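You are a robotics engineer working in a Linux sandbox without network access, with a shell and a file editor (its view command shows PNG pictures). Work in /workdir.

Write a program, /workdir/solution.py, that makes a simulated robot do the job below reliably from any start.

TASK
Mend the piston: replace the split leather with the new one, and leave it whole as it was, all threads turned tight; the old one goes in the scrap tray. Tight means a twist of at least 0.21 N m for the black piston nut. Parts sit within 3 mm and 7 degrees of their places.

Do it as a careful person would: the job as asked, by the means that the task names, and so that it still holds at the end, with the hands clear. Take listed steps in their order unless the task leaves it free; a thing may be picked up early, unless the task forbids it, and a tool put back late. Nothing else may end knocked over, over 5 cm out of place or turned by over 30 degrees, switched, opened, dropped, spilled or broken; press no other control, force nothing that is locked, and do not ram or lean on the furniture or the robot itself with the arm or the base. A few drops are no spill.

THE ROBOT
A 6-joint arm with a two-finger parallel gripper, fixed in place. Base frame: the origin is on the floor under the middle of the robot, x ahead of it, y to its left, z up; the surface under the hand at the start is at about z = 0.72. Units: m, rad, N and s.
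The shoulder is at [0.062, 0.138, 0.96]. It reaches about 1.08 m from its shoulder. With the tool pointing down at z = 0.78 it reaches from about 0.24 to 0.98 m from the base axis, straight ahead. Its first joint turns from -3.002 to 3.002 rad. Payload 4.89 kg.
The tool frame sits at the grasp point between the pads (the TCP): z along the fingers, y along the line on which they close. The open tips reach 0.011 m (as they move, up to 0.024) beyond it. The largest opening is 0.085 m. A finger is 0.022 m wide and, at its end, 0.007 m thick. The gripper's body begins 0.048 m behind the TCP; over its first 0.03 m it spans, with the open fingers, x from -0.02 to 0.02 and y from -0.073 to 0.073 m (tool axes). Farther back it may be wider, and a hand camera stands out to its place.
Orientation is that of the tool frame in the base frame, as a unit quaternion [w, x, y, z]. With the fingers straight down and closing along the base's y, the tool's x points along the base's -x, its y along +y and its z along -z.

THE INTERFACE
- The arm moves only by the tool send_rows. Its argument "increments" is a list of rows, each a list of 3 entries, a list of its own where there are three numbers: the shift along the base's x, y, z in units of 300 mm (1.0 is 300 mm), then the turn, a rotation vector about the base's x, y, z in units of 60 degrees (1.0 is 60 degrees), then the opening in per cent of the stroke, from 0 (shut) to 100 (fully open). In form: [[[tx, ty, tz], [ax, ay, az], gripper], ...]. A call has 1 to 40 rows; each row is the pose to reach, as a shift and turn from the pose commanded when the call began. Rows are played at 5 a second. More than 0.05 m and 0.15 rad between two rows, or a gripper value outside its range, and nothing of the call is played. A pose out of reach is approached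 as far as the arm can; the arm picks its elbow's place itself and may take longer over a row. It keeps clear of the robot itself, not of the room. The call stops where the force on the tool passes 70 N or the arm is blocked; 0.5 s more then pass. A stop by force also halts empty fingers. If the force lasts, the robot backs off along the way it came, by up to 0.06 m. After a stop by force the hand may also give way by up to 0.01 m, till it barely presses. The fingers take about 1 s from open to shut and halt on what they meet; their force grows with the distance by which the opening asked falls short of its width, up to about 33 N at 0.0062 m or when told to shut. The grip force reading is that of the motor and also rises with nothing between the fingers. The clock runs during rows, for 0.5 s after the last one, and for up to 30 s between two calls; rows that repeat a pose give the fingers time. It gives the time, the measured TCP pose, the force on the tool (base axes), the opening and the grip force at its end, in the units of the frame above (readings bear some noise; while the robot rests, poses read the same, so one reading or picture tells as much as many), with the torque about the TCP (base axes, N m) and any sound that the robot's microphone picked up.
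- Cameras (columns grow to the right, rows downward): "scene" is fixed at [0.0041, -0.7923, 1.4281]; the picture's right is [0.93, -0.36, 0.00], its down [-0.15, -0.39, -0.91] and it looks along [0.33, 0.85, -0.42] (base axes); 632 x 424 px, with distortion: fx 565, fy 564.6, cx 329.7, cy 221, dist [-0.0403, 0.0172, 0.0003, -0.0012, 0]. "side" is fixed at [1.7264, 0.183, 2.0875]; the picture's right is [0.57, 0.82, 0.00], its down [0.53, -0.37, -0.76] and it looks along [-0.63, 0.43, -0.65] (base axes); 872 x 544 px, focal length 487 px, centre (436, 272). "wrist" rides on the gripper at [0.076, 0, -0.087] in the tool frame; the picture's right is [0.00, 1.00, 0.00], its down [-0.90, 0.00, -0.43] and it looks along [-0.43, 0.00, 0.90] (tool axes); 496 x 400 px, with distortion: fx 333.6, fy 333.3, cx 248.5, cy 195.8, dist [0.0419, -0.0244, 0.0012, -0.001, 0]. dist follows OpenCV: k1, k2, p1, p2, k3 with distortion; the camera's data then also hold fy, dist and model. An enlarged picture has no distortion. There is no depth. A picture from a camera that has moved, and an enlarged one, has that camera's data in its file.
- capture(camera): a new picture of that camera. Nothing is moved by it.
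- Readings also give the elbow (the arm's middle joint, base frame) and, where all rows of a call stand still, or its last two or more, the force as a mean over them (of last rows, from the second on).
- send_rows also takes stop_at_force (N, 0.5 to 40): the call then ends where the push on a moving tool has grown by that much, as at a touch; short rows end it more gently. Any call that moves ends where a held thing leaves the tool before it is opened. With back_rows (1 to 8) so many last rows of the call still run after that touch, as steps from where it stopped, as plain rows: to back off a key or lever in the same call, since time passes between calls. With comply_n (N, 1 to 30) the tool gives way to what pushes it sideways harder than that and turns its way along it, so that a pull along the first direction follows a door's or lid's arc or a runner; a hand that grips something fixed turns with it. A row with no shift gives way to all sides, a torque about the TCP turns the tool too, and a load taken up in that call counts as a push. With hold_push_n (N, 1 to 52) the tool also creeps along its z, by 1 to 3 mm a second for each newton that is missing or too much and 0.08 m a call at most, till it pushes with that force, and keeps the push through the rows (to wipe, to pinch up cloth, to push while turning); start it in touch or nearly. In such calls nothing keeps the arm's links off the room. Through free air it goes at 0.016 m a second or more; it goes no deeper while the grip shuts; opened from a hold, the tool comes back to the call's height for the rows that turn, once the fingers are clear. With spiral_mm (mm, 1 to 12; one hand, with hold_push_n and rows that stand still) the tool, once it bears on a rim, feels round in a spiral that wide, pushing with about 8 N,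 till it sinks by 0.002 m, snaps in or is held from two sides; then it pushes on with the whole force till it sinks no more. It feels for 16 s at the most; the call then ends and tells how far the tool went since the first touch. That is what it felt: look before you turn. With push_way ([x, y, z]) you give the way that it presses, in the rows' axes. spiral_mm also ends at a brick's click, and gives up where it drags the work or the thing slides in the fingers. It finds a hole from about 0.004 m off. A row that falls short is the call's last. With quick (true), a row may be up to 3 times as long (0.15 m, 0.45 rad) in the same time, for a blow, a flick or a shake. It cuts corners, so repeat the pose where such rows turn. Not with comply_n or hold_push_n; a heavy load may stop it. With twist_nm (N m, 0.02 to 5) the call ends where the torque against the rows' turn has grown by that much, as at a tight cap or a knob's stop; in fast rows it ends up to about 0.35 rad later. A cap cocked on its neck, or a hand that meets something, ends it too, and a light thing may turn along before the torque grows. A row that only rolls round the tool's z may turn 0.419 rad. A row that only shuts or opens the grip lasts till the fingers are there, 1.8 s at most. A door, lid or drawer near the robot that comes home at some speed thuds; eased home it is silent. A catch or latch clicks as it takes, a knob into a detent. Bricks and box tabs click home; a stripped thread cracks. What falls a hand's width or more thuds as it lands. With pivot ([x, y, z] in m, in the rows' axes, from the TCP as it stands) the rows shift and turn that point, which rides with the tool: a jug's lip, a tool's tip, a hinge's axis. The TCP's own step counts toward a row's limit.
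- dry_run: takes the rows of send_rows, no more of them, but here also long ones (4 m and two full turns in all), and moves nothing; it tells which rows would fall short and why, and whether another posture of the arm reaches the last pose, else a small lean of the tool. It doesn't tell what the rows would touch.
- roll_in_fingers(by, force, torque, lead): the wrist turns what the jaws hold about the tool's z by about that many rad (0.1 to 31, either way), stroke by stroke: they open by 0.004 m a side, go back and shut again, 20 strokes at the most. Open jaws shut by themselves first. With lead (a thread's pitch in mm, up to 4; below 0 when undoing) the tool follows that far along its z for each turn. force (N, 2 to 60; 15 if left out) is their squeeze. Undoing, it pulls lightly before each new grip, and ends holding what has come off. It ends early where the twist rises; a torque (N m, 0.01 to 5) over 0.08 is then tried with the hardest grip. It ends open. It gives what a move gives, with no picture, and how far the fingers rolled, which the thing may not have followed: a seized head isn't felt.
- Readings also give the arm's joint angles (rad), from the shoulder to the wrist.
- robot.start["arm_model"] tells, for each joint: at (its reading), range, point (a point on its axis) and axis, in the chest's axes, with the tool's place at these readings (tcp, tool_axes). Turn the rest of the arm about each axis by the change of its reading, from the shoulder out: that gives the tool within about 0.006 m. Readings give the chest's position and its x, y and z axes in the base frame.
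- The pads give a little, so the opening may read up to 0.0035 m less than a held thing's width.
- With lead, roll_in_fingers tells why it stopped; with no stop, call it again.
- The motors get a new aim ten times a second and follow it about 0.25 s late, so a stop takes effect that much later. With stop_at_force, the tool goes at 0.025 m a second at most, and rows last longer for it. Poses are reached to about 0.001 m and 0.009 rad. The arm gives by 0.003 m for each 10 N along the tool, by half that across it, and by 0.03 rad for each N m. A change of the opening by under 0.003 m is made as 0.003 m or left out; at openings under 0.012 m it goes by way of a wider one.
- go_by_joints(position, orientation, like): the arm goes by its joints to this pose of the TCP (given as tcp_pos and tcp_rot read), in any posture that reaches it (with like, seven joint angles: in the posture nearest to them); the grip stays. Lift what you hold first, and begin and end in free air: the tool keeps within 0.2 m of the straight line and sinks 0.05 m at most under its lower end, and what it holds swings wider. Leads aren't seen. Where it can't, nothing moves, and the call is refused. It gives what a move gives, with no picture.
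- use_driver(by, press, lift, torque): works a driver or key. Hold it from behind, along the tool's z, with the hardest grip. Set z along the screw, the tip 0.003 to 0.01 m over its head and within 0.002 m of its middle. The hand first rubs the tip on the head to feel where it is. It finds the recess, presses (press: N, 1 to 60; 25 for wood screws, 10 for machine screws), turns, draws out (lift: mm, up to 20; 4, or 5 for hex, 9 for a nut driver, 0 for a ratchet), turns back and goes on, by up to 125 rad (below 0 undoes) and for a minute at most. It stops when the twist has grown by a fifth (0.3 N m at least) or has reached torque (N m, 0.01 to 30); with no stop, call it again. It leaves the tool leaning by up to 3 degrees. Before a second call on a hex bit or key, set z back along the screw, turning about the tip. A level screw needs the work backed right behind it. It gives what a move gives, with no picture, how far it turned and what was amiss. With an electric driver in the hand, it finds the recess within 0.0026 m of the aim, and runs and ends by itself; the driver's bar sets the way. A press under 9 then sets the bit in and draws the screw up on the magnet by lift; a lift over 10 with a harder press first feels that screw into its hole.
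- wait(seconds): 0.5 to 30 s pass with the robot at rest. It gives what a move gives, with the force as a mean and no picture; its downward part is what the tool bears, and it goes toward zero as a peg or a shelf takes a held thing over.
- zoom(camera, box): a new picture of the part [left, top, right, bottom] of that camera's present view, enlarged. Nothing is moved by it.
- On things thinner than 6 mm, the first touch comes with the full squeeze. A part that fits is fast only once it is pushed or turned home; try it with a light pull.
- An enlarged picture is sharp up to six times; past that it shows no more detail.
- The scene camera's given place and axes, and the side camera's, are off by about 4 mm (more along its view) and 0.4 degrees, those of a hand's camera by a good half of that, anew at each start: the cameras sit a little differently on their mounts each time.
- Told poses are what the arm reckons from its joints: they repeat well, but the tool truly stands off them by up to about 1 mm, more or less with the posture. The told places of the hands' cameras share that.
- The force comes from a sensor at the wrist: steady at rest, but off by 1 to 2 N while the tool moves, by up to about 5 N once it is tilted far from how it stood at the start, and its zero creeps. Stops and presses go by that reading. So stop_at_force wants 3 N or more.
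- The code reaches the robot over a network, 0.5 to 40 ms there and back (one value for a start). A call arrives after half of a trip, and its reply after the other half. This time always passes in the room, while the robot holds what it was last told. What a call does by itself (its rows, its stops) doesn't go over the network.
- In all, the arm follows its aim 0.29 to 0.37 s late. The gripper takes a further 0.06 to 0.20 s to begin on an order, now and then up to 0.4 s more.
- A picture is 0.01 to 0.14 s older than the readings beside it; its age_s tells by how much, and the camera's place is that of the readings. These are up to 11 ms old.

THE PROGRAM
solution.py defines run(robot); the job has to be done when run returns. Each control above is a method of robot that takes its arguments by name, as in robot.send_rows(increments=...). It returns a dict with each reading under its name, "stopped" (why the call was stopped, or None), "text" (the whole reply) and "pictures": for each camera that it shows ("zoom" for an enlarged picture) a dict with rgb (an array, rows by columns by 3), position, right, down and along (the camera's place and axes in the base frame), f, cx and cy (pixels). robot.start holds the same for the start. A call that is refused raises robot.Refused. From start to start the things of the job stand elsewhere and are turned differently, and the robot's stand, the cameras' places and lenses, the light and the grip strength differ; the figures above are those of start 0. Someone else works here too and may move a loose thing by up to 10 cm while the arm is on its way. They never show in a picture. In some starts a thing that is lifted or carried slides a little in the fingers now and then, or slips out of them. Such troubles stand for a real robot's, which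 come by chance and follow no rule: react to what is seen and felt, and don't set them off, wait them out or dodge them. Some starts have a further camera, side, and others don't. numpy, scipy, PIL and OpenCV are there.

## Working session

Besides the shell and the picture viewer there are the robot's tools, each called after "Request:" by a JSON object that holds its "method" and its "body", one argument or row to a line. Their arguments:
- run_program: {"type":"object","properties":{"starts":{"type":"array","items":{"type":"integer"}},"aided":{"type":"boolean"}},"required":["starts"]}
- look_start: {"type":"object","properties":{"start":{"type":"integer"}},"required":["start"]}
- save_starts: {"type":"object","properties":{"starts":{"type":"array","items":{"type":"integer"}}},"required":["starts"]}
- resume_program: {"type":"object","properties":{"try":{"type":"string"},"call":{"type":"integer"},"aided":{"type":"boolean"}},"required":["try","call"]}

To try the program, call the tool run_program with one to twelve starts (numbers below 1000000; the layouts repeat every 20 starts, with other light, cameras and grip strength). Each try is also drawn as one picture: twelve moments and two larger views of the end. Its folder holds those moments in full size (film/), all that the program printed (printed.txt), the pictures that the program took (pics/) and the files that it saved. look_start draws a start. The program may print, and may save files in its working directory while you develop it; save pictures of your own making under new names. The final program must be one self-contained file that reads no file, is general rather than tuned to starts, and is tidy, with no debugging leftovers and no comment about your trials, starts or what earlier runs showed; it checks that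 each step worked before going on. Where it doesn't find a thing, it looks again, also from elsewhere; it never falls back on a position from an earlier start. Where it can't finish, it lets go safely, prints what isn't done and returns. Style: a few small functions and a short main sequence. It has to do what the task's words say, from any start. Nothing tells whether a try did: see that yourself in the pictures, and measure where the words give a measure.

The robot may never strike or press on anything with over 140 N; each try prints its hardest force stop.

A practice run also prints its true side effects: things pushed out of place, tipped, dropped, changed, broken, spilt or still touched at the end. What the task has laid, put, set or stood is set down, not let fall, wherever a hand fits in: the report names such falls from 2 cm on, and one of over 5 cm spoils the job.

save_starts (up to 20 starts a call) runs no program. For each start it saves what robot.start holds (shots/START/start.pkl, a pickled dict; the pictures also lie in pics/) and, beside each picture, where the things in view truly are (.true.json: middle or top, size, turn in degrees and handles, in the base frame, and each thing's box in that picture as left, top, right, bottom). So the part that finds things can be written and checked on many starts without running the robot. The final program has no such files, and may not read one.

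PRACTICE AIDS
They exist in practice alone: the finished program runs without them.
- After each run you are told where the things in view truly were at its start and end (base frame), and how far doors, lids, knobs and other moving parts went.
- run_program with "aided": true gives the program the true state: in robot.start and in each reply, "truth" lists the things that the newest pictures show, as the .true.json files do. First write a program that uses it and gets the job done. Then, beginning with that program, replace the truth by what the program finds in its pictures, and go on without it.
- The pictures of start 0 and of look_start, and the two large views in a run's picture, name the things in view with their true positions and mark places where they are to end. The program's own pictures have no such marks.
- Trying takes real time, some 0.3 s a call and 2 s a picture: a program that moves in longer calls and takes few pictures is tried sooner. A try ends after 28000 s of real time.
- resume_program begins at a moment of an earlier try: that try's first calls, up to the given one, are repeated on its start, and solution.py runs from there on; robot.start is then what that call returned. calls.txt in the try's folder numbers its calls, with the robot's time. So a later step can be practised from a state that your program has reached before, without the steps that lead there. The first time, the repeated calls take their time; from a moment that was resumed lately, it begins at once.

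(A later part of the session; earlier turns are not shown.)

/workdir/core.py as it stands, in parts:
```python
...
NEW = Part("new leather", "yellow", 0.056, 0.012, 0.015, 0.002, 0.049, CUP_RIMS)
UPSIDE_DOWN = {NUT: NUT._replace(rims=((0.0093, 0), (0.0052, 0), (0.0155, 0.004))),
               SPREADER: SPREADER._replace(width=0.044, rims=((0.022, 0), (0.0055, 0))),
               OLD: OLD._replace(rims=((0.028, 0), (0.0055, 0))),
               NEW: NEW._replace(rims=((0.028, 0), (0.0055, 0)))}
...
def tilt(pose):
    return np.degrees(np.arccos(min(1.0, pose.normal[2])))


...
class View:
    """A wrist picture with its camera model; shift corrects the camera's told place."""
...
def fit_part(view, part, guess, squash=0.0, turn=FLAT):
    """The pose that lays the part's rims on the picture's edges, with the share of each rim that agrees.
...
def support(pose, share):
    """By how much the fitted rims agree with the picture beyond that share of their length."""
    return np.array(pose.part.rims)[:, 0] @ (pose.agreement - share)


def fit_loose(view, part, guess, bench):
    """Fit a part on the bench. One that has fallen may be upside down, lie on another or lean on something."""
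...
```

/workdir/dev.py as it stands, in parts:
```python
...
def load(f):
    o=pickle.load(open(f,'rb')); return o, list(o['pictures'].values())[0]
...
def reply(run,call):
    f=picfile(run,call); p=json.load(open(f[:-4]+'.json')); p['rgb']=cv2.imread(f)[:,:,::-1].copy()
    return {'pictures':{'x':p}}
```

View /workdir/runs/034_start142/film.png

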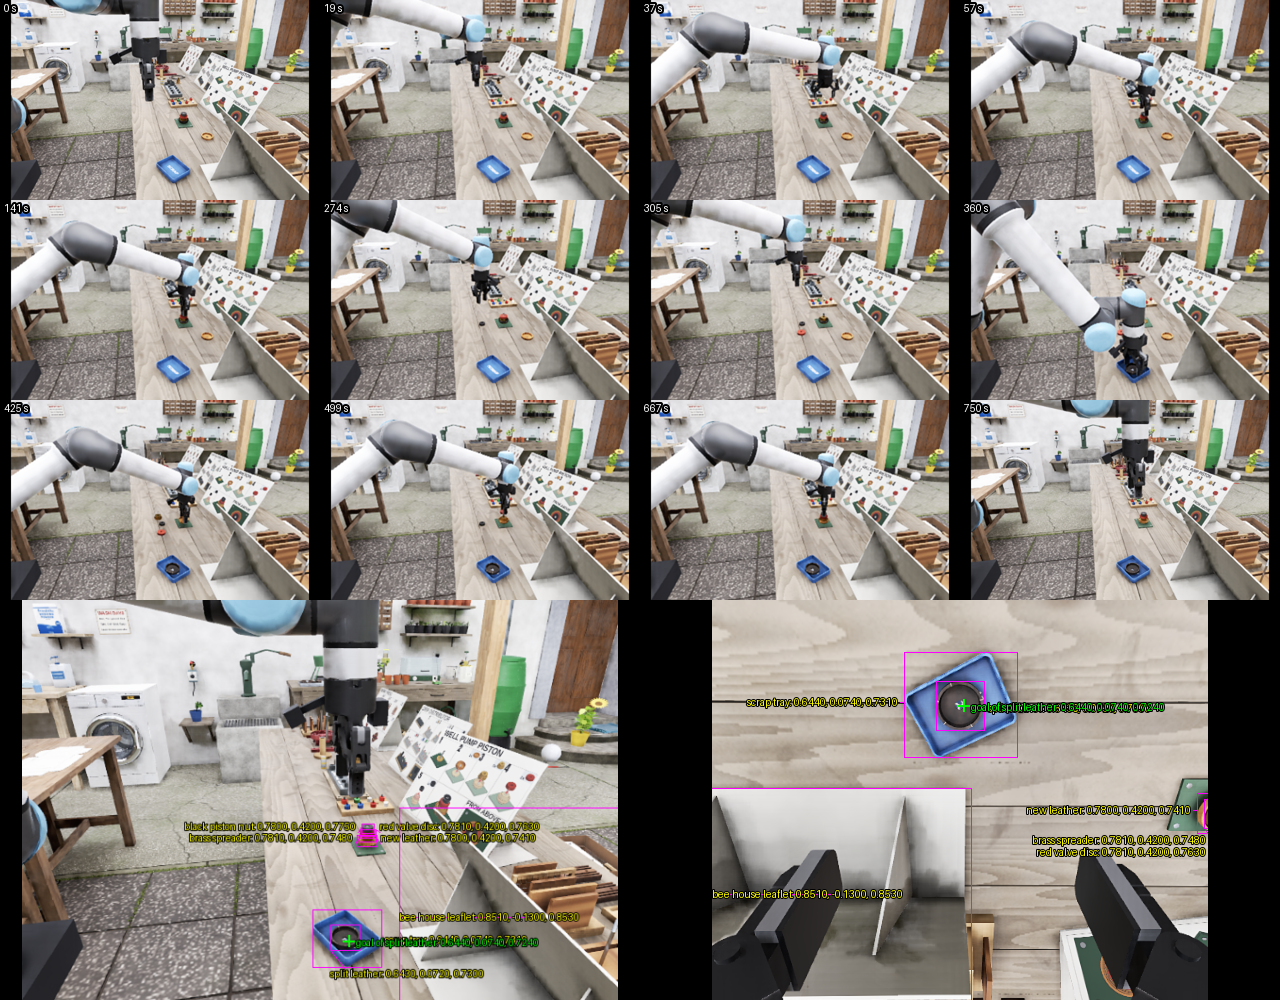

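Request:
{"method": "run_program", "body": {
  "starts": [150,151,152,153,154,155,156,157,158,159]
}}

```text
start 150: the program ran to its end; ended at 732 s after 271 calls; force stops 0; side effects: none; picture: runs/035_start150/film.png
truly, at the start (base frame, m): new leather middle [0.761, 0.097, 0.726], turned -167.0 degrees; brass spreader middle [0.68, 0.37, 0.748], turned -90.0 degrees; red valve disc middle [0.68, 0.37, 0.763], turned -90.0 degrees; black piston nut middle [0.68, 0.37, 0.775], turned -90.0 degrees; split leather middle [0.68, 0.37, 0.741], turned -90.0 degrees; scrap top [0.519, 0.045, 0.724], turned -85.0 degrees
truly, at the end (base frame, m): new leather middle [0.681, 0.37, 0.741], turned -165.0 degrees; brass spreader middle [0.68, 0.37, 0.748], turned -90.0 degrees; red valve disc middle [0.68, 0.37, 0.763], turned -100.0 degrees; black piston nut middle [0.68, 0.37, 0.775], turned 6.0 degrees; split leather middle [0.516, 0.046, 0.73], turned -84.0 degrees; scrap top [0.519, 0.045, 0.724], turned -85.0 degrees; scrap tray middle [0.519, 0.045, 0.731], turned -85.0 degrees; bee house leaflet middle [0.751, -0.18, 0.853], turned 90.0 degrees
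The piston is mended and the split leather is in the scrap tray.

start 151: the program ran to its end; ended at 712 s after 269 calls; force stops 0; side effects: none; picture: runs/035_start151/film.png
truly, at the start (base frame, m): new leather middle [0.86, 0.076, 0.726], turned 105.0 degrees; brass spreader middle [0.78, 0.32, 0.748], turned -90.0 degrees; red valve disc middle [0.78, 0.32, 0.763], turned -90.0 degrees; black piston nut middle [0.78, 0.32, 0.775], turned -90.0 degrees; split leather middle [0.78, 0.32, 0.741], turned -90.0 degrees; scrap top [0.581, 0.065, 0.724], turned -75.0 degrees; scrap tray middle [0.581, 0.065, 0.731], turned -75.0 degrees
truly, at the end (base frame, m): new leather middle [0.78, 0.32, 0.741], turned 105.0 degrees; brass spreader middle [0.78, 0.32, 0.748], turned -90.0 degrees; red valve disc middle [0.779, 0.319, 0.763], turned -90.0 degrees; black piston nut middle [0.78, 0.32, 0.775], turned 10.0 degrees; split leather middle [0.58, 0.064, 0.73], turned -71.0 degrees; scrap top [0.581, 0.065, 0.724], turned -75.0 degrees; scrap tray middle [0.581, 0.065, 0.731], turned -75.0 degrees
The piston is mended and the split leather is in the scrap tray.

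start 152: the program ran to its end; ended at 662 s after 249 calls; force stops 0; side effects: none; picture: runs/035_start152/film.png
truly, at the start (base frame, m): new leather middle [0.716, 0.404, 0.726], turned 46.0 degrees; brass spreader middle [0.63, 0.37, 0.748], turned -90.0 degrees; red valve disc middle [0.63, 0.37, 0.763], turned -90.0 degrees; black piston nut middle [0.63, 0.37, 0.775], turned -90.0 degrees; split leather middle [0.63, 0.37, 0.741], turned -90.0 degrees; scrap top [0.459, 0.071, 0.724], turned -109.0 degrees; scrap tray middle [0.459, 0.071, 0.731], turned -109.0 degrees; bee house leaflet middle [0.701, -0.18, 0.853], turned 90.0 degrees
truly, at the end (base frame, m): new leather middle [0.63, 0.371, 0.741], turned 45.0 degrees; brass spreader middle [0.63, 0.37, 0.748], turned -89.0 degrees; red valve disc middle [0.63, 0.37, 0.763], turned -95.0 degrees; black piston nut middle [0.63, 0.37, 0.775], turned 12.0 degrees; split leather middle [0.457, 0.071, 0.73], turned -108.0 degrees; scrap top [0.459, 0.071, 0.724], turned -109.0 degrees; scrap tray middle [0.459, 0.071, 0.731], turned -109.0 degrees; bee house leaflet middle [0.701, -0.18, 0.853], turned 90.0 degrees
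The piston is mended and the split leather is in the scrap tray.

start 153: the program ran to its end; ended at 702 s after 252 calls; force stops 0; side effects: none; picture: runs/035_start153/film.png
truly, at the start (base frame, m): new leather middle [0.592, 0.191, 0.726], turned -23.0 degrees; brass spreader middle [0.73, 0.27, 0.748], turned -90.0 degrees; red valve disc middle [0.73, 0.27, 0.763], turned -90.0 degrees; black piston nut middle [0.73, 0.27, 0.775], turned -90.0 degrees; split leather middle [0.73, 0.27, 0.741], turned -90.0 degrees; scrap top [0.6, -0.109, 0.724], turned -109.0 degrees; scrap tray middle [0.6, -0.109, 0.731], turned -109.0 degrees
truly, at the end (base frame, m): new leather middle [0.73, 0.27, 0.741], turned -24.0 degrees; brass spreader middle [0.731, 0.27, 0.748], turned -90.0 degrees; red valve disc middle [0.731, 0.27, 0.763], turned -90.0 degrees; black piston nut middle [0.73, 0.27, 0.775], turned 1.0 degrees; split leather middle [0.6, -0.108, 0.73], turned -108.0 degrees; scrap top [0.6, -0.109, 0.724], turned -109.0 degrees; scrap tray middle [0.6, -0.109, 0.731], turned -109.0 degrees; bee house leaflet middle [0.801, -0.28, 0.853], turned 90.0 degrees
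The piston is mended and the split leather is in the scrap tray.

start 154: the program ran to its end; ended at 730 s after 285 calls; force stops 0; side effects: none; picture: runs/035_start154/film.png
truly, at the start (base frame, m): new leather middle [0.859, 0.158, 0.726], turned -48.0 degrees; brass spreader middle [0.78, 0.32, 0.748], turned -90.0 degrees; red valve disc middle [0.78, 0.32, 0.763], turned -90.0 degrees; black piston nut middle [0.78, 0.32, 0.775], turned -90.0 degrees; split leather middle [0.78, 0.32, 0.741], turned -90.0 degrees; scrap top [0.654, -0.017, 0.724], turned -122.0 degrees
truly, at the end (base frame, m): new leather middle [0.78, 0.32, 0.741], turned -45.0 degrees; brass spreader middle [0.781, 0.32, 0.748], turned -67.0 degrees; red valve disc middle [0.781, 0.32, 0.763], turned -110.0 degrees; black piston nut middle [0.78, 0.32, 0.775], turned 12.0 degrees; split leather middle [0.654, -0.017, 0.73], turned -121.0 degrees; scrap top [0.654, -0.017, 0.724], turned -122.0 degrees; scrap tray middle [0.654, -0.017, 0.731], turned -122.0 degrees; bee house leaflet middle [0.851, -0.23, 0.853], turned 90.0 degrees
The piston is mended and the split leather is in the scrap tray.

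start 155: the program ran to its end; ended at 706 s after 277 calls; force stops 0; side effects: none; picture: runs/035_start155/film.png
truly, at the start (base frame, m): new leather middle [0.734, 0.162, 0.726], turned -130.0 degrees; brass spreader middle [0.68, 0.37, 0.748], turned -90.0 degrees; red valve disc middle [0.68, 0.37, 0.763], turned -90.0 degrees; black piston nut middle [0.68, 0.37, 0.775], turned -90.0 degrees; split leather middle [0.68, 0.37, 0.741], turned -90.0 degrees; scrap top [0.569, 0.123, 0.724], turned -121.0 degrees; scrap tray middle [0.569, 0.123, 0.731], turned -121.0 degrees
truly, at the end (base frame, m): new leather middle [0.681, 0.37, 0.741], turned -122.0 degrees; brass spreader middle [0.68, 0.371, 0.748], turned -67.0 degrees; red valve disc middle [0.68, 0.37, 0.763], turned -101.0 degrees; black piston nut middle [0.68, 0.37, 0.775], turned 26.0 degrees; split leather middle [0.567, 0.124, 0.73], turned -120.0 degrees; scrap top [0.569, 0.123, 0.724], turned -121.0 degrees; scrap tray middle [0.569, 0.123, 0.731], turned -121.0 degrees; bee house leaflet middle [0.751, -0.18, 0.853], turned 90.0 degrees
The piston is mended and the split leather is in the scrap tray.

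start 156: the program ran to its end; ended at 478 s after 243 calls; force stops 0; side effects: none; picture: runs/035_start156/film.png
truly, at the start (base frame, m): new leather middle [0.73, 0.006, 0.726], turned 98.0 degrees; brass spreader middle [0.73, 0.22, 0.748], turned -90.0 degrees; red valve disc middle [0.73, 0.22, 0.763], turned -90.0 degrees; black piston nut middle [0.73, 0.22, 0.775], turned -90.0 degrees; split leather middle [0.73, 0.22, 0.741], turned -90.0 degrees; scrap top [0.548, -0.153, 0.724], turned -117.0 degrees; scrap tray middle [0.548, -0.153, 0.731], turned -117.0 degrees; bee house leaflet middle [0.801, -0.33, 0.853], turned 90.0 degrees
truly, at the end (base frame, m): new leather middle [0.777, 0.152, 0.729], turned -103.0 degrees; brass spreader middle [0.596, 0.307, 0.73], turned -90.0 degrees; red valve disc middle [0.594, 0.14, 0.725], turned -90.0 degrees; black piston nut middle [0.611, 0.22, 0.727], turned -1.0 degrees; split leather middle [0.547, -0.152, 0.73], turned -118.0 degrees; scrap top [0.548, -0.153, 0.724], turned -117.0 degrees; blue dripper middle [0.724, 0.442, 0.743], turned -90.0 degrees; blue dripper middle [0.768, 0.442, 0.743], turned -90.0 degrees; red dripper middle [0.812, 0.442, 0.743], turned -90.0 degrees; white stopper middle [0.856, 0.442, 0.739], turned -90.0 degrees; red dripper middle [0.724, 0.488, 0.743], turned -90.0 degrees; green dripper middle [0.768, 0.488, 0.743], turned -90.0 degrees; white stopper middle [0.812, 0.488, 0.739], turned -90.0 degrees; red dripper middle [0.856, 0.488, 0.743], turned -90.0 degrees; pump piston leaflet middle [1.066, 0.243, 0.853], turned -95.0 degrees
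Stopped: the new leather cannot be made out. Not done: mount the new leather, mount the spreader, mount the valve disc, mount the piston nut.

start 157: the program ran to its end; ended at 698 s after 274 calls; force stops 0; side effects: none; picture: runs/035_start157/film.png
truly, at the start (base frame, m): new leather middle [0.826, 0.36, 0.726], turned -35.0 degrees; brass spreader middle [0.73, 0.32, 0.748], turned -90.0 degrees; red valve disc middle [0.73, 0.32, 0.763], turned -90.0 degrees; black piston nut middle [0.73, 0.32, 0.775], turned -90.0 degrees; split leather middle [0.73, 0.32, 0.741], turned -90.0 degrees; scrap top [0.737, 0.094, 0.724], turned -124.0 degrees
truly, at the end (base frame, m): new leather middle [0.73, 0.32, 0.741], turned -35.0 degrees; brass spreader middle [0.73, 0.32, 0.748], turned -84.0 degrees; red valve disc middle [0.73, 0.319, 0.763], turned -111.0 degrees; black piston nut middle [0.73, 0.32, 0.775], turned 19.0 degrees; split leather middle [0.739, 0.094, 0.73], turned -124.0 degrees; scrap top [0.737, 0.095, 0.724], turned -124.0 degrees; scrap tray middle [0.737, 0.095, 0.731], turned -124.0 degrees; short wall middle [1.015, 0.016, 0.771], turned 180.0 degrees; wire guard middle [1.015, -0.012, 0.771], turned 180.0 degrees; short wall middle [1.015, -0.04, 0.771], turned 180.0 degrees; bee house leaflet middle [0.801, -0.23, 0.853], turned 90.0 degrees; long wall middle [1.015, -0.068, 0.771], turned 180.0 degrees; short wall middle [1.015, -0.096, 0.771], turned 180.0 degrees
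The piston is mended and the split leather is in the scrap tray.

start 158: the program ran to its end; ended at 730 s after 273 calls; force stops 0; side effects: none; picture: runs/035_start158/film.png
truly, at the start (base frame, m): new leather middle [0.838, 0.046, 0.726], turned 75.0 degrees; brass spreader middle [0.73, 0.27, 0.748], turned -90.0 degrees; red valve disc middle [0.73, 0.27, 0.763], turned -90.0 degrees; black piston nut middle [0.73, 0.27, 0.775], turned -90.0 degrees; split leather middle [0.73, 0.27, 0.741], turned -90.0 degrees; scrap top [0.55, -0.093, 0.724], turned -56.0 degrees; scrap tray middle [0.55, -0.093, 0.731], turned -56.0 degrees; bee house leaflet middle [0.801, -0.28, 0.853], turned 90.0 degrees
truly, at the end (base frame, m): new leather middle [0.73, 0.27, 0.741], turned 75.0 degrees; brass spreader middle [0.73, 0.27, 0.748], turned -90.0 degrees; red valve disc middle [0.73, 0.27, 0.763], turned -110.0 degrees; black piston nut middle [0.73, 0.27, 0.775], turned 1.0 degrees; split leather middle [0.55, -0.093, 0.73], turned -56.0 degrees; scrap top [0.55, -0.093, 0.724], turned -56.0 degrees; scrap tray middle [0.55, -0.093, 0.731], turned -56.0 degrees; bee house leaflet middle [0.801, -0.28, 0.853], turned 90.0 degrees
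The piston is mended and the split leather is in the scrap tray.

start 159: the program ran to its end; ended at 697 s after 285 calls; force stops 0; side effects: none; picture: runs/035_start159/film.png
truly, at the start (base frame, m): new leather middle [0.707, 0.168, 0.726], turned -54.0 degrees; brass spreader middle [0.78, 0.27, 0.748], turned -90.0 degrees; red valve disc middle [0.78, 0.27, 0.763], turned -90.0 degrees; black piston nut middle [0.78, 0.27, 0.775], turned -90.0 degrees; split leather middle [0.78, 0.27, 0.741], turned -90.0 degrees; scrap top [0.644, -0.021, 0.724], turned -111.0 degrees
truly, at the end (base frame, m): new leather middle [0.78, 0.27, 0.741], turned -55.0 degrees; brass spreader middle [0.781, 0.27, 0.748], turned -92.0 degrees; red valve disc middle [0.78, 0.27, 0.763], turned -90.0 degrees; black piston nut middle [0.78, 0.27, 0.775], turned 14.0 degrees; split leather middle [0.64, -0.02, 0.73], turned -100.0 degrees; scrap top [0.644, -0.021, 0.724], turned -111.0 degrees; scrap tray middle [0.644, -0.021, 0.731], turned -111.0 degrees; bee house leaflet middle [0.851, -0.28, 0.853], turned 90.0 degrees
The piston is mended and the split leather is in the scrap tray.
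```

```bash
cd /workdir && tail -n 80 runs/035_start156/calls.txt | cut -c1-200; ls runs/035_start156/pics | tail -n 40; cat sh.py
```

```text
164 394.9 s send_rows
165 394.9 s capture
166 395.0 s zoom
167 395.0 s zoom
168 395.1 s zoom
169 396.7 s zoom
170 400.7 s send_rows
171 400.8 s capture
172 400.8 s zoom
173 402.5 s zoom
174 406.5 s send_rows
175 406.5 s capture
176 406.6 s zoom
177 406.6 s zoom
178 406.7 s zoom
179 408.4 s zoom
180 412.4 s send_rows
181 412.5 s capture
182 412.6 s zoom
183 414.2 s zoom
184 418.2 s send_rows
185 418.3 s capture
186 418.3 s zoom
187 418.3 s zoom
188 418.4 s zoom
189 420.0 s zoom
190 424.0 s send_rows
191 424.0 s capture
192 424.1 s zoom
193 425.6 s zoom
194 429.5 s send_rows
195 429.6 s capture
196 429.6 s zoom
197 429.6 s zoom
198 429.7 s zoom
199 431.3 s zoom
200 435.3 s send_rows
201 435.3 s capture
202 435.4 s zoom
203 437.0 s zoom
204 441.1 s send_rows
205 441.1 s capture
206 441.1 s zoom
207 441.1 s zoom
208 441.2 s zoom
209 442.8 s zoom
210 446.8 s send_rows
211 446.9 s capture
212 446.9 s zoom
213 448.6 s zoom
214 452.6 s send_rows
215 452.6 s capture
216 452.7 s zoom
217 452.7 s zoom
218 452.8 s zoom
219 454.5 s zoom
220 458.7 s send_rows
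221 458.7 s capture
222 458.8 s zoom
223 460.5 s zoom
224 462.2 s zoom
225 463.8 s zoom
226 465.5 s zoom
227 465.5 s zoom
228 465.6 s zoom
229 465.6 s zoom
230 467.0 s send_rows
231 467.1 s capture
232 467.2 s zoom
233 468.8 s zoom
234 470.4 s zoom
235 472.1 s zoom
236 472.2 s zoom
237 472.2 s zoom
238 472.3 s zoom
239 473.5 s send_rows
240 473.5 s capture
241 473.6 s zoom
242 475.1 s zoom
243 477.7 s send_rows
245_wrist.json
245_wrist.png
246_zoom.json
246_zoom.png
247_zoom.json
247_zoom.png
248_zoom.json
248_zoom.png
249_zoom.json
249_zoom.png
250_zoom.json
250_zoom.png
251_zoom.json
251_zoom.png
252_zoom.json
252_zoom.png
253_zoom.json
253_zoom.png
255_wrist.json
255_wrist.png
256_zoom.json
256_zoom.png
257_zoom.json
257_zoom.png
258_zoom.json
258_zoom.png
260_zoom.json
260_zoom.png
261_zoom.json
261_zoom.png
262_zoom.json
262_zoom.png
263_zoom.json
263_zoom.png
265_wrist.json
265_wrist.png
266_zoom.json
266_zoom.png
267_zoom.json
267_zoom.png
import sys; from dev import *
cols,W=int(sys.argv[1]),int(sys.argv[2]); ims=[];lab=[]
for a in sys.argv[3:]:
    run,cs=a.split(':')
    for c in cs.split(','):
        ims.append(reply(run,int(c))['pictures']['x']['rgb']); lab.append(f'{run}#{c}')
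grid(ims,cols,W,int(W*0.81),lab)
```

View /workdir/runs/035_start156/film.png

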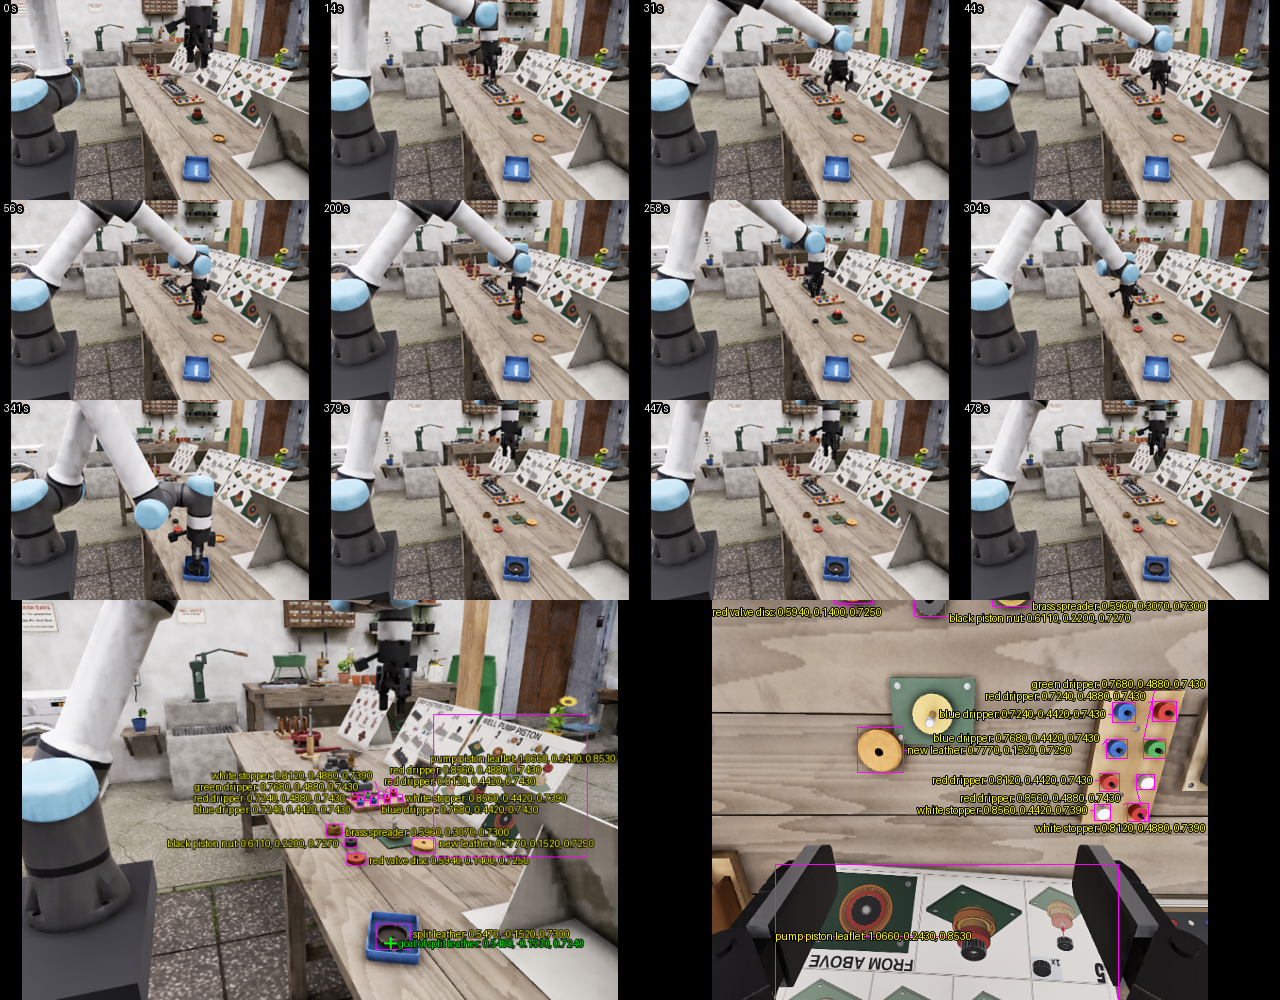

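```bash
cd /workdir && cat dev.py | head -60; sed -n 140,166p runs/035_start156/calls.txt; ls runs/035_start156/pics | grep png | tr '\n' ' ' | tail -c 1500; ls runs/035_start156
```

```text
import pickle,glob,cv2,numpy as np
def load(f):
    o=pickle.load(open(f,'rb')); return o, list(o['pictures'].values())[0]
def grid(ims,cols,W,H=None,labels=None):
    H=H or W; out=[]
    for k,i in enumerate(ims):
        i=np.clip(i,0,255).astype(np.uint8)
        if i.ndim==2: i=np.dstack([i]*3)
        s=min(W/i.shape[1],H/i.shape[0]); i=cv2.resize(i,None,fx=s,fy=s,interpolation=cv2.INTER_AREA if s<1 else cv2.INTER_CUBIC)
        c=np.zeros((H,W,3),np.uint8); c[:min(H,i.shape[0]),:min(W,i.shape[1])]=i[:H,:W]
        if labels: cv2.putText(c,str(labels[k]),(3,14),0,0.5,(255,0,255),1)
        out.append(c)
    while len(out)%cols: out.append(np.zeros((H,W,3),np.uint8))
    cv2.imwrite('/tmp/m.png',np.vstack([np.hstack(out[r:r+cols]) for r in range(0,len(out),cols)])[:,:,::-1])
import json,os,re
def picfile(run,call):
    calls=[int(l.split()[0]) for l in open(f'runs/{run}/calls.txt') if re.search(r'^\d+ .*(capture|zoom)',l)]
    fs=sorted((f for f in glob.glob(f'runs/{run}/pics/*.png') if not os.path.basename(f).startswith('000_')),key=lambda f:int(os.path.basename(f).split('_')[0]))
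    assert len(fs)==len(calls),(len(fs),len(calls))
    return fs[calls.index(call)]
def reply(run,call):
    f=picfile(run,call); p=json.load(open(f[:-4]+'.json')); p['rgb']=cv2.imread(f)[:,:,::-1].copy()
    return {'pictures':{'x':p}}
140 366.7 s send_rows
141 367.7 s wait
142 369.5 s send_rows
143 370.5 s send_rows
144 371.5 s send_rows
145 371.5 s capture
146 371.6 s zoom
147 371.6 s zoom
148 371.7 s zoom
149 373.3 s zoom
150 377.4 s send_rows
151 377.4 s capture
152 377.5 s zoom
153 379.2 s zoom
154 383.2 s send_rows
155 383.2 s capture
156 383.3 s zoom
157 383.3 s zoom
158 383.4 s zoom
159 384.9 s zoom
160 389.0 s send_rows
161 389.0 s capture
162 389.1 s zoom
163 390.8 s zoom
164 394.9 s send_rows
165 394.9 s capture
166 395.0 s zoom
st.png 044_zoom.png 046_wrist.png 049_wrist.png 050_zoom.png 079_wrist.png 080_zoom.png 082_wrist.png 084_wrist.png 085_zoom.png 097_wrist.png 098_zoom.png 101_wrist.png 103_wrist.png 104_zoom.png 116_wrist.png 117_zoom.png 119_wrist.png 121_wrist.png 123_wrist.png 126_wrist.png 127_zoom.png 133_wrist.png 143_wrist.png 144_zoom.png 146_wrist.png 148_wrist.png 149_zoom.png 151_wrist.png 152_zoom.png 157_wrist.png 158_zoom.png 165_wrist.png 166_zoom.png 167_zoom.png 168_zoom.png 169_zoom.png 171_wrist.png 172_zoom.png 173_zoom.png 176_wrist.png 177_zoom.png 178_zoom.png 179_zoom.png 180_zoom.png 182_wrist.png 183_zoom.png 184_zoom.png 186_wrist.png 187_zoom.png 188_zoom.png 189_zoom.png 190_zoom.png 193_wrist.png 194_zoom.png 195_zoom.png 197_wrist.png 198_zoom.png 199_zoom.png 200_zoom.png 201_zoom.png 203_wrist.png 204_zoom.png 205_zoom.png 207_wrist.png 208_zoom.png 209_zoom.png 210_zoom.png 211_zoom.png 214_wrist.png 215_zoom.png 216_zoom.png 218_wrist.png 219_zoom.png 220_zoom.png 221_zoom.png 222_zoom.png 224_wrist.png 225_zoom.png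 226_zoom.png 228_wrist.png 229_zoom.png 230_zoom.png 231_zoom.png 232_zoom.png 235_wrist.png 236_zoom.png 237_zoom.png 239_wrist.png 240_zoom.png 241_zoom.png 242_zoom.png 243_zoom.png 245_wrist.png 246_zoom.png 247_zoom.png 248_zoom.png 249_zoom.png 250_zoom.png 251_zoom.png 252_zoom.png 253_zoom.png 255_wrist.png 256_zoom.png 257_zoom.png 258_zoom.png 260_zoom.png 261_zoom.png 262_zoom.png 263_zoom.png 265_wrist.png 266_zoom.png 267_zoom.png calls.txt
film
film.png
pics
printed.txt
solution.py
```

```bash
cd /workdir && python sh.py 4 330 035_start156:145,146,147,148,149,151,152,153,155,156,157,158,159,161,162,163
```

```text
(no output)
```

View /tmp/m.png

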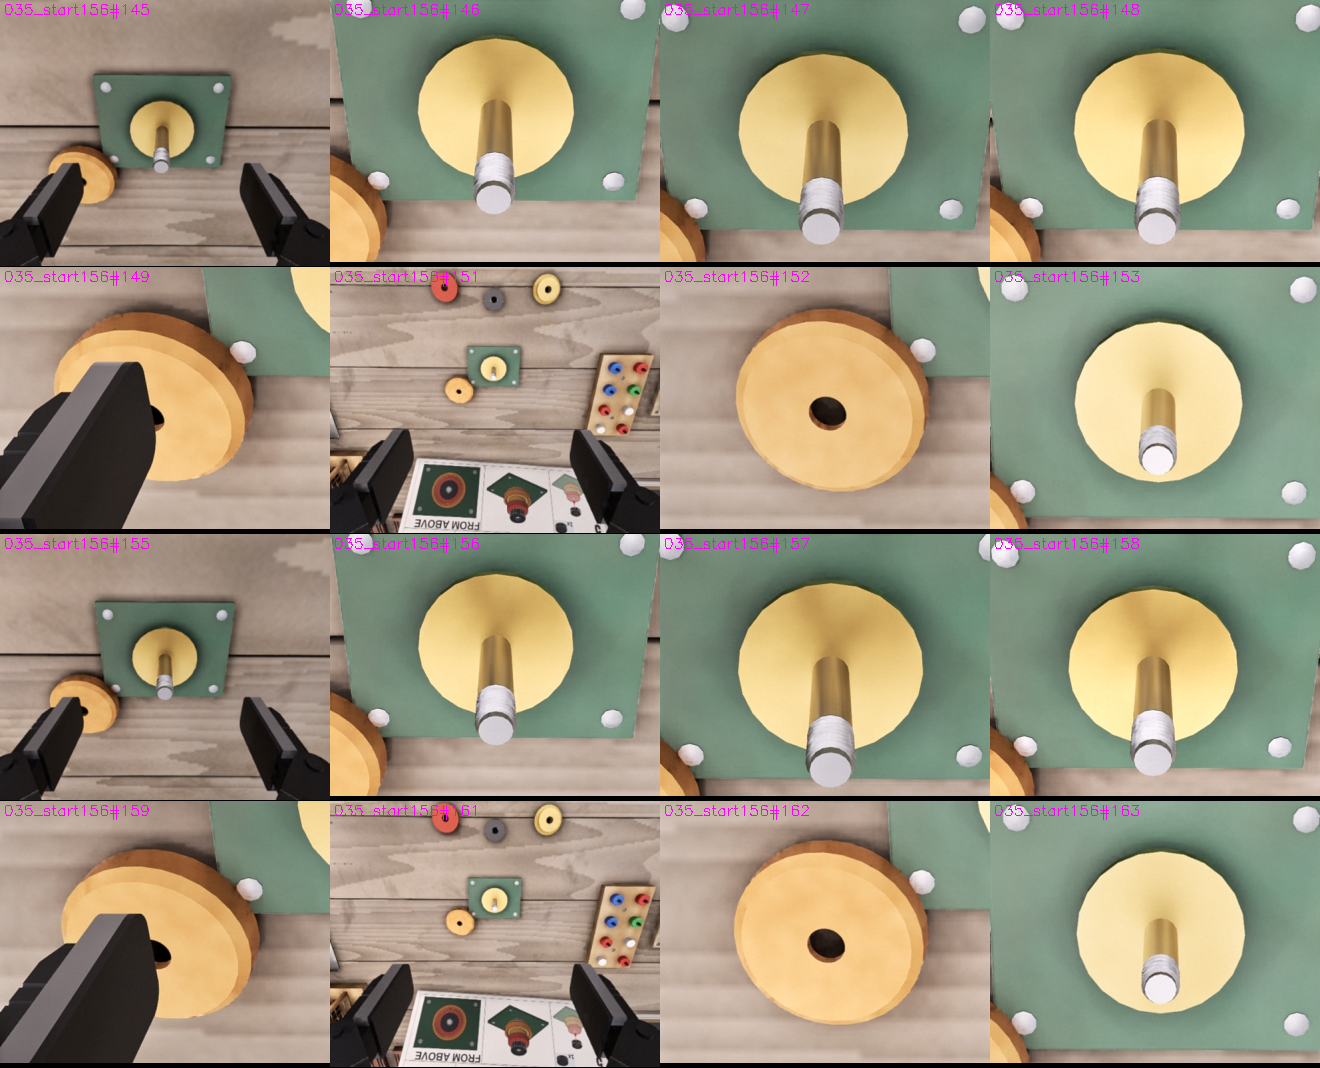

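```bash
cd /workdir && cat t10.py; echo ------; cat t11.py; echo -----; cat > t12.py <<'E'
from dev import *
import core as C
run='035_start156'
def show(p): return f"{p.part.name} flipped={p.part is not C.NEW} top={np.round(p.top,4)} tilt={C.tilt(p):.1f} agree={np.round(p.agreement,2)} s.6={C.support(p,0.6)*1000:.1f} s.78={C.support(p,0.78)*1000:.1f}"
for call,guess in ((152,[0.777,0.152,0.735]),(162,[0.777,0.152,0.735]),(153,[0.73,0.22,0.735]),(163,[0.73,0.22,0.735])):
    v=C.View(reply(run,call),np.zeros(3)); g=np.array(guess)
    print(call,'loose',show(C.fit_loose(v,C.NEW,g,0.72)))
    for sh in (C.NEW,C.UPSIDE_DOWN[C.NEW]):
        print('   ',show(C.fit_part(v,sh,g)))
E
python t12.py; cat runs/035_start156/pics/172_zoom.json
```

```text
import core,sys,pickle,time,inspect,numpy as np
from dev import *
from core import *
from multiprocessing import Pool
S=pickle.load(open('set.pkl','rb')); P={p.name:p for p in (NUT,DISC,SPREADER,OLD,NEW)}
base=inspect.getsource(core.fit_part)
def variant(cap,d): exec(base.replace("axis=2), 40)",f"axis=2), {cap})").replace("(-0.0008, 0.0008)",f"(-{d}, {d})"),core.__dict__)
def flat(o):
    rng=np.random.default_rng(o['c']); v=View(reply(o['run'],o['c']),o['sh']); p=P[o['part']]; r=[]
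    for k in range(4):
        g=o['g']+np.r_[rng.uniform(-.001,.001,2),0]
        f=core.fit_part(v,p,g,o['sq']); r.append(np.average(f.agreement,weights=np.array(p.rims)[:,0])<max(0.6,o['agree']-0.12))
    return r
def lean(o):
    v=View(reply(o['run'],o['c']),o['sh']); p=P[o['part']]
    f=core.fit_loose(v,p,o['g'],o['bench']); return support(f,0.78)>0 and abs(tilt(f)-o['tt'])<4
F=[o for o in S if o['tt']<2 and o['agree']>0.55 and np.linalg.norm(o['g']-P[o['part']].height/2*UP-o['true'])<0.005]
Ln=[o for o in S if 30<o['tt']<60]
if __name__=='__main__':
  print(len(F),len(Ln))
  for cap,d in ((40,.0008),(15,.0008),(15,.0005),(8,.0005),(25,.0005)):
    variant(cap,d); t0=time.time()
    with Pool(2) as pool:
        r=np.array(pool.map(flat,F)); l=np.array(pool.map(lean,Ln))
    print(cap,d,'flat fails',r.sum(),'/',r.size,[(o['run'],o['c'],o['part'][:5]) for o,x in zip(F,r) if x.any()][:6],'lean ok',l.sum(),'/',len(l),'%.0fs'%(time.time()-t0),flush=True)
------
from t10 import *
def hyp(leans,step): core.FALLEN=[(FLAT,0.012)]+[(Rotation.from_euler("xz",[l,w],degrees=True),0) for l in leans for w in range(0,360,step)]
def one(o):
    v=View(reply(o['run'],o['c']),o['sh']); p=P[o['part']]
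    f=core.fit_loose(v,p,o['g'],o['bench']); return f
if __name__=='__main__':
    variant(25,.0005); hyp((20,30,40,50,60),15)
    with Pool(2) as pool: R=pool.map(one,Ln)
    N={}
    for o,f in zip(Ln,R):
        if support(f,0.78)>0 and abs(tilt(f)-o['tt'])<4: N[o['run'],o['tt']]=f
    out=[]
    for o,f in zip(Ln,R):
        v=View(reply(o['run'],o['c']),o['sh']); ray=v.eye-o['true']; ref=N.get((o['run'],o['tt']))
        ang=np.degrees(np.arccos(ray@ref.normal/np.linalg.norm(ray))) if ref else -1
        off=((v.on_level(o['g'],ref.top[2])-ref.top)*1e3)[:2].round(0) if ref else None
        out.append(dict(o,ang=ang,ref=ref))
        if not(support(f,0.78)>0 and abs(tilt(f)-o['tt'])<4): print(o['run'],o['c'],o['part'],o['tt'],'ang %.0f'%ang,'dist %.2f'%np.linalg.norm(ray),off,f.agreement.round(2),'%.0f'%tilt(f))
    print('ok angles',sorted(int(o['ang']) for o,f in zip(out,R) if support(f,0.78)>0))
    pickle.dump(out,open('lean.pkl','wb'))
-----
152 loose new leather flipped=False top=[0.7808 0.1453 0.7311] tilt=3.7 agree=[0.36 0.24 0.92] s.6=-13.9 s.78=-24.4
    new leather flipped=False top=[0.7788 0.1462 0.736 ] tilt=3.0 agree=[0.38 0.3  0.96] s.6=-11.7 s.78=-22.2
    new leather flipped=True top=[0.7732 0.149  0.7397] tilt=2.6 agree=[0.47 0.64] s.6=-3.5 s.78=-9.5
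162 loose new leather flipped=False top=[0.7796 0.1458 0.734 ] tilt=2.6 agree=[0.34 0.23 0.99] s.6=-14.1 s.78=-24.7
    new leather flipped=False top=[0.7794 0.1459 0.7346] tilt=2.6 agree=[0.4  0.23 0.99] s.6=-12.6 s.78=-23.1
    new leather flipped=True top=[0.7734 0.1488 0.7395] tilt=2.7 agree=[0.57 0.67] s.6=-0.6 s.78=-6.6
153 loose new leather flipped=False top=[0.7332 0.2168 0.72  ] tilt=0.1 agree=[0.31 1.   0.34] s.6=0.5 s.78=-10.0
    new leather flipped=False top=[0.7332 0.2168 0.72  ] tilt=0.1 agree=[0.32 1.   0.34] s.6=0.8 s.78=-9.7
    new leather flipped=True top=[0.7327 0.2171 0.724 ] tilt=7.4 agree=[0.5 0.5] s.6=-3.3 s.78=-9.4
163 loose new leather flipped=False top=[0.7329 0.2169 0.7201] tilt=0.2 agree=[0.37 1.   0.33] s.6=2.0 s.78=-8.6
    new leather flipped=False top=[0.7329 0.2169 0.7201] tilt=0.1 agree=[0.38 1.   0.31] s.6=2.1 s.78=-8.4
    new leather flipped=True top=[0.7318 0.2167 0.7258] tilt=6.1 agree=[0.42 0.49] s.6=-5.6 s.78=-11.6
{"position": [0.5944, 0.2204, 1.1374], "right": [-0.0032, 1.0, -0.0013], "down": [0.9016, 0.0034, 0.4327], "along": [0.4327, 0.0001, -0.9016], "f": 2264.7, "cx": 623.8, "cy": 277.2, "age_s": 0.052}
```

```bash
cd /workdir && python sh.py 2 660 035_start156:152,149
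```

```text
(no output)
```

View /tmp/m.png

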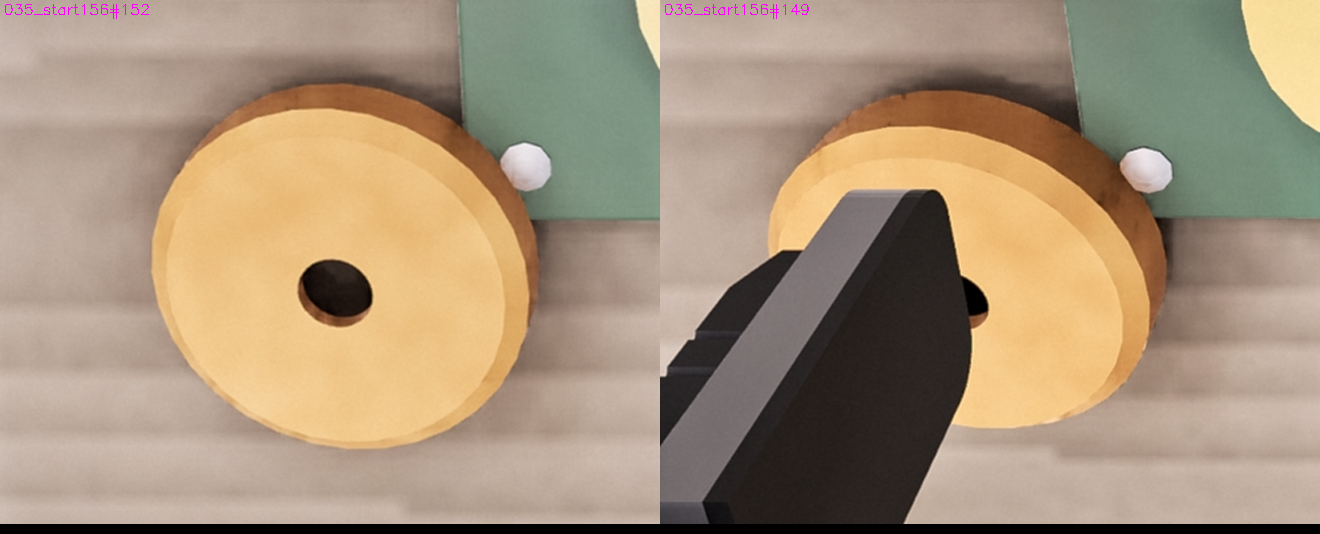

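```bash
cd /workdir && cat > t13.py <<'E'
from dev import *
import core as C, pickle
S=pickle.load(open('set.pkl','rb'))
print(len(S), [(o['run'],o['c'],o['part'],round(o['tt'])) for o in S if o['tt']>150 and 'leather' in o['part']])
run='035_start156'
def show(p): return f"top={np.round(p.top,4)} tilt={C.tilt(p):.1f} agree={np.round(p.agreement,2)} s.78={C.support(p,0.78)*1000:.1f}"
for r in (0.0245,0.025,0.0255):
  for d in (0.002,0.0025,0.003,0.0035):
    sh=C.NEW._replace(rims=((0.028,d),(r,0),(0.0055,0)))
    out=[]
    for call in (152,162,222,232):
        v=C.View(reply(run,call),np.zeros(3)); g=np.array([0.777,0.152,0.735])
        out.append(C.fit_part(v,sh,g))
    print(r,d,show(out[0]),[round(C.support(p,0.78)*1000,1) for p in out])
E
python t13.py; grep -il "flip\|upside" runs/03*/log.txt | head; cat dbg.py | head -120
```

```text
786 []
0.0245 0.002 top=[0.7721 0.1494 0.7427] tilt=5.2 agree=[0.36 0.99 0.94] s.78=-5.9 [np.float64(-5.9), np.float64(-5.8), np.float64(-6.0), np.float64(-10.0)]
0.0245 0.0025 top=[0.7749 0.1483 0.7365] tilt=3.8 agree=[0.59 0.56 0.96] s.78=-9.9 [np.float64(-9.9), np.float64(-9.7), np.float64(-10.5), np.float64(-11.5)]
0.0245 0.003 top=[0.7749 0.1483 0.7365] tilt=5.5 agree=[0.99 0.01 0.94] s.78=-12.1 [np.float64(-12.1), np.float64(-12.2), np.float64(-11.3), np.float64(-11.2)]
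0.0245 0.0035 top=[0.7748 0.1483 0.7368] tilt=4.7 agree=[0.74 0.24 0.94] s.78=-13.2 [np.float64(-13.2), np.float64(-13.5), np.float64(-12.8), np.float64(-11.5)]
0.025 0.002 top=[0.7751 0.1482 0.736 ] tilt=5.5 agree=[0.27 1.   0.96] s.78=-7.9 [np.float64(-7.9), np.float64(-7.8), np.float64(-9.0), np.float64(-0.7)]
0.025 0.0025 top=[0.775  0.1482 0.7362] tilt=5.6 agree=[0.68 1.   0.96] s.78=3.6 [np.float64(3.6), np.float64(5.1), np.float64(6.3), np.float64(12.0)]
0.025 0.003 top=[0.775  0.1482 0.7362] tilt=5.5 agree=[0.99 0.99 0.94] s.78=12.0 [np.float64(12.0), np.float64(12.4), np.float64(12.2), np.float64(12.0)]
0.025 0.0035 top=[0.7754 0.1481 0.7355] tilt=5.0 agree=[0.91 0.88 0.94] s.78=7.0 [np.float64(7.0), np.float64(9.9), np.float64(11.1), np.float64(12.6)]
0.0255 0.002 top=[0.7743 0.1485 0.7377] tilt=4.0 agree=[0.58 0.23 0.94] s.78=-18.7 [np.float64(-18.7), np.float64(-18.5), np.float64(-19.3), np.float64(-21.6)]
0.0255 0.0025 top=[0.7751 0.1482 0.7361] tilt=4.0 agree=[0.61 0.2  0.96] s.78=-18.6 [np.float64(-18.6), np.float64(-19.8), np.float64(-20.7), np.float64(-12.0)]
0.0255 0.003 top=[0.7749 0.1483 0.7363] tilt=5.5 agree=[0.99 0.   0.94] s.78=-13.1 [np.float64(-13.1), np.float64(-13.0), np.float64(-12.6), np.float64(-12.2)]
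0.0255 0.0035 top=[0.7751 0.1482 0.736 ] tilt=4.8 agree=[0.84 0.06 0.94] s.78=-15.8 [np.float64(-15.8), np.float64(-15.7), np.float64(-14.7), np.float64(-12.2)]
runs/030_start32/log.txt
runs/030_start33/log.txt
runs/030_start34/log.txt
runs/030_start35/log.txt
runs/030_start36/log.txt
runs/030_start37/log.txt
runs/030_start38/log.txt
runs/030_start39/log.txt
runs/031_start0/log.txt
runs/031_start1/log.txt


# ======================= practice-only instrumentation =======================
import time as _time
np.set_printoptions(precision=4, suppress=True, linewidth=200)
CHAOS = 0.0
LEAN = 0.0
_S = {"drops": 0, "n": 0, "t": 0.0, "truth": {}, "depth": 0, "pic": None}
_NAMES = {"piston nut": "black piston nut", "valve disc": "red valve disc", "spreader": "brass spreader",
          "split leather": "split leather", "new leather": "new leather"}


def _p(*a):
    with open("log.txt", "a") as f:
        f.write("  " * _S["depth"] + " ".join(str(x) for x in a) + "\n")


class _Robot:
    def __init__(s, r):
        s._r, s.start, s.Refused = r, r.start, r.Refused

    def __getattr__(s, name):
        f = getattr(s._r, name)

        def call(**k):
            dropped = False
            if name == "send_rows" and CHAOS and _S.get("gf", 0) > 4 and "stop_at_force" not in k and len(k["increments"]) > 4 \
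                    and _S["drops"] < 4 and _S["rng"].random() < CHAOS:
                rows = k["increments"]
                i = int(_S["rng"].integers(1, len(rows) - 1))
                k["increments"] = rows[:i] + [[r[0], r[1], min(100.0, 100 * (_S["op"] + 0.012) / OPEN)] for r in rows[i:i + 3]]
                dropped = True
                _S["drops"] += 1
            o = f(**k)
            if dropped:
                o["stopped"] = o["stopped"] or "dropped"
                o["text"] += "\nDROP: the held thing left the tool"
            if "grasp_force" in o:
                _S["gf"], _S["op"] = o["grasp_force"], o["opening"]
            _S["n"] += 1
            for t in o.get("truth", []) or []:
                _S["truth"][t["name"]] = t
            if "tcp_pos" in o:
                _S["t"] = o["time"]
                w, x, y, z = o["tcp_rot"]
                zax = Rotation.from_quat([x, y, z, w]).apply(UP)
                kk = {a: b for a, b in k.items() if a != "increments"}
                known = ('time', 'tcp_', 'contact_force', 'moment', 'opening', 'grasp_force', 'joint', 'elbow', 'chest')
                extra = " / ".join(l for l in o["text"].split("\n") if l and not l.startswith(known))
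                _p(f"#{_S['n']} {name}{len(k.get('increments', []))} {kk or ''} t={o['time']:.0f} p={o['tcp_pos']}"
                   f" yaw={o['joint angles'][0]-o['joint angles'][-1]:.2f} lean={np.round(zax[:2],3)} F={o['contact_force']}"
                   f" Mz={o['moment'][2]} op={o['opening']} gf={o['grasp_force']} {extra[:260]}")
            else:
                _p(f"#{_S['n']} {name} {k.get('box', '')}")
            return o
        return call


def _fmt(x):
    if isinstance(x, Part):
        return x.name + ("(flipped)" if x in UPSIDE_DOWN.values() else "")
    if isinstance(x, Pose):
        return f"Pose({_fmt(x.part)} {x.top} tilt {tilt(x):.1f})"
    if callable(x):
        return getattr(x, "__name__", "fn")
    if isinstance(x, View):
        return "view"
    return str(x)


def _trace(cls, name):
    f = getattr(cls, name)

    def g(self, *a, **k):
        _p(f">{name}", *[_fmt(x)[:70] for x in a], k or "")
        _S["depth"] += 1
        try:
            r = f(self, *a, **k)
        finally:
            _S["depth"] -= 1
        if name == "calibrate":
            _p("<calibrate shift", self.shift * 1e3, "axis", self.axis, "bench", self.bench)
        elif name == "choose_spots":
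            _p("<spots", [s[:2] for s in self.spots])
        elif name == "locate_tray":
            _p("<tray", self.tray, _S["truth"].get("scrap"))
        elif r is not None:
            _p(f"<{name}", _fmt(r))
        return r
    g.__name__ = name
    setattr(cls, name, g)


for _n in DEBUG_TRACE if "DEBUG_TRACE" in globals() else (
        "survey feel_bench calibrate search locate locate_tray choose_spots pick unscrew set_down park scrap in_tray "
        "turn_over swing slip_on probe slide_down sits_well line_up mount screw_down bring withdraw let_go").split():
    if hasattr(Job, _n):
        _trace(Job, _n)

_carry = Job.carry


def _carry2(self, part, xy, *a, **k):
    rng = _S["rng"]
    if LEAN and _S["drops"] < 2 and rng.random() < LEAN:
        ang = rng.uniform(0, 2 * np.pi)
        u = np.array([np.cos(ang), np.sin(ang)])
        others = [(p, self.last_seen[p.name]) for p in (NUT, DISC, SPREADER, NEW)
                  if p.name != part.name and apart(self.last_seen[p.name], self.axis) > 0.05]
        opts = [top[:2] + u * (p.width / 2 + rng.uniform(0.1, 0.5) * part.width / 2) for p, top in others]
        m, yaw = self.tray
        opts.append(m + np.array([-np.sin(yaw), np.cos(yaw)]) * np.sign(np.cos(yaw)) * (0.052 + rng.uniform(0.1, 0.5) * part.width / 2))
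        opts = [o for o in opts if o[0] < self.axis[0] - 0.06 or o[1] > self.axis[1] - 0.1]
        goal = opts[rng.integers(len(opts))] if opts else self.spots[0]
        _S["drops"] += 1
        _carry(self, part, goal)
        self.hand.grip(part.width + 0.012)
        _p("DROP: the held thing left the tool (lean test)")
        return False
    return _carry(self, part, xy, *a, **k)
```

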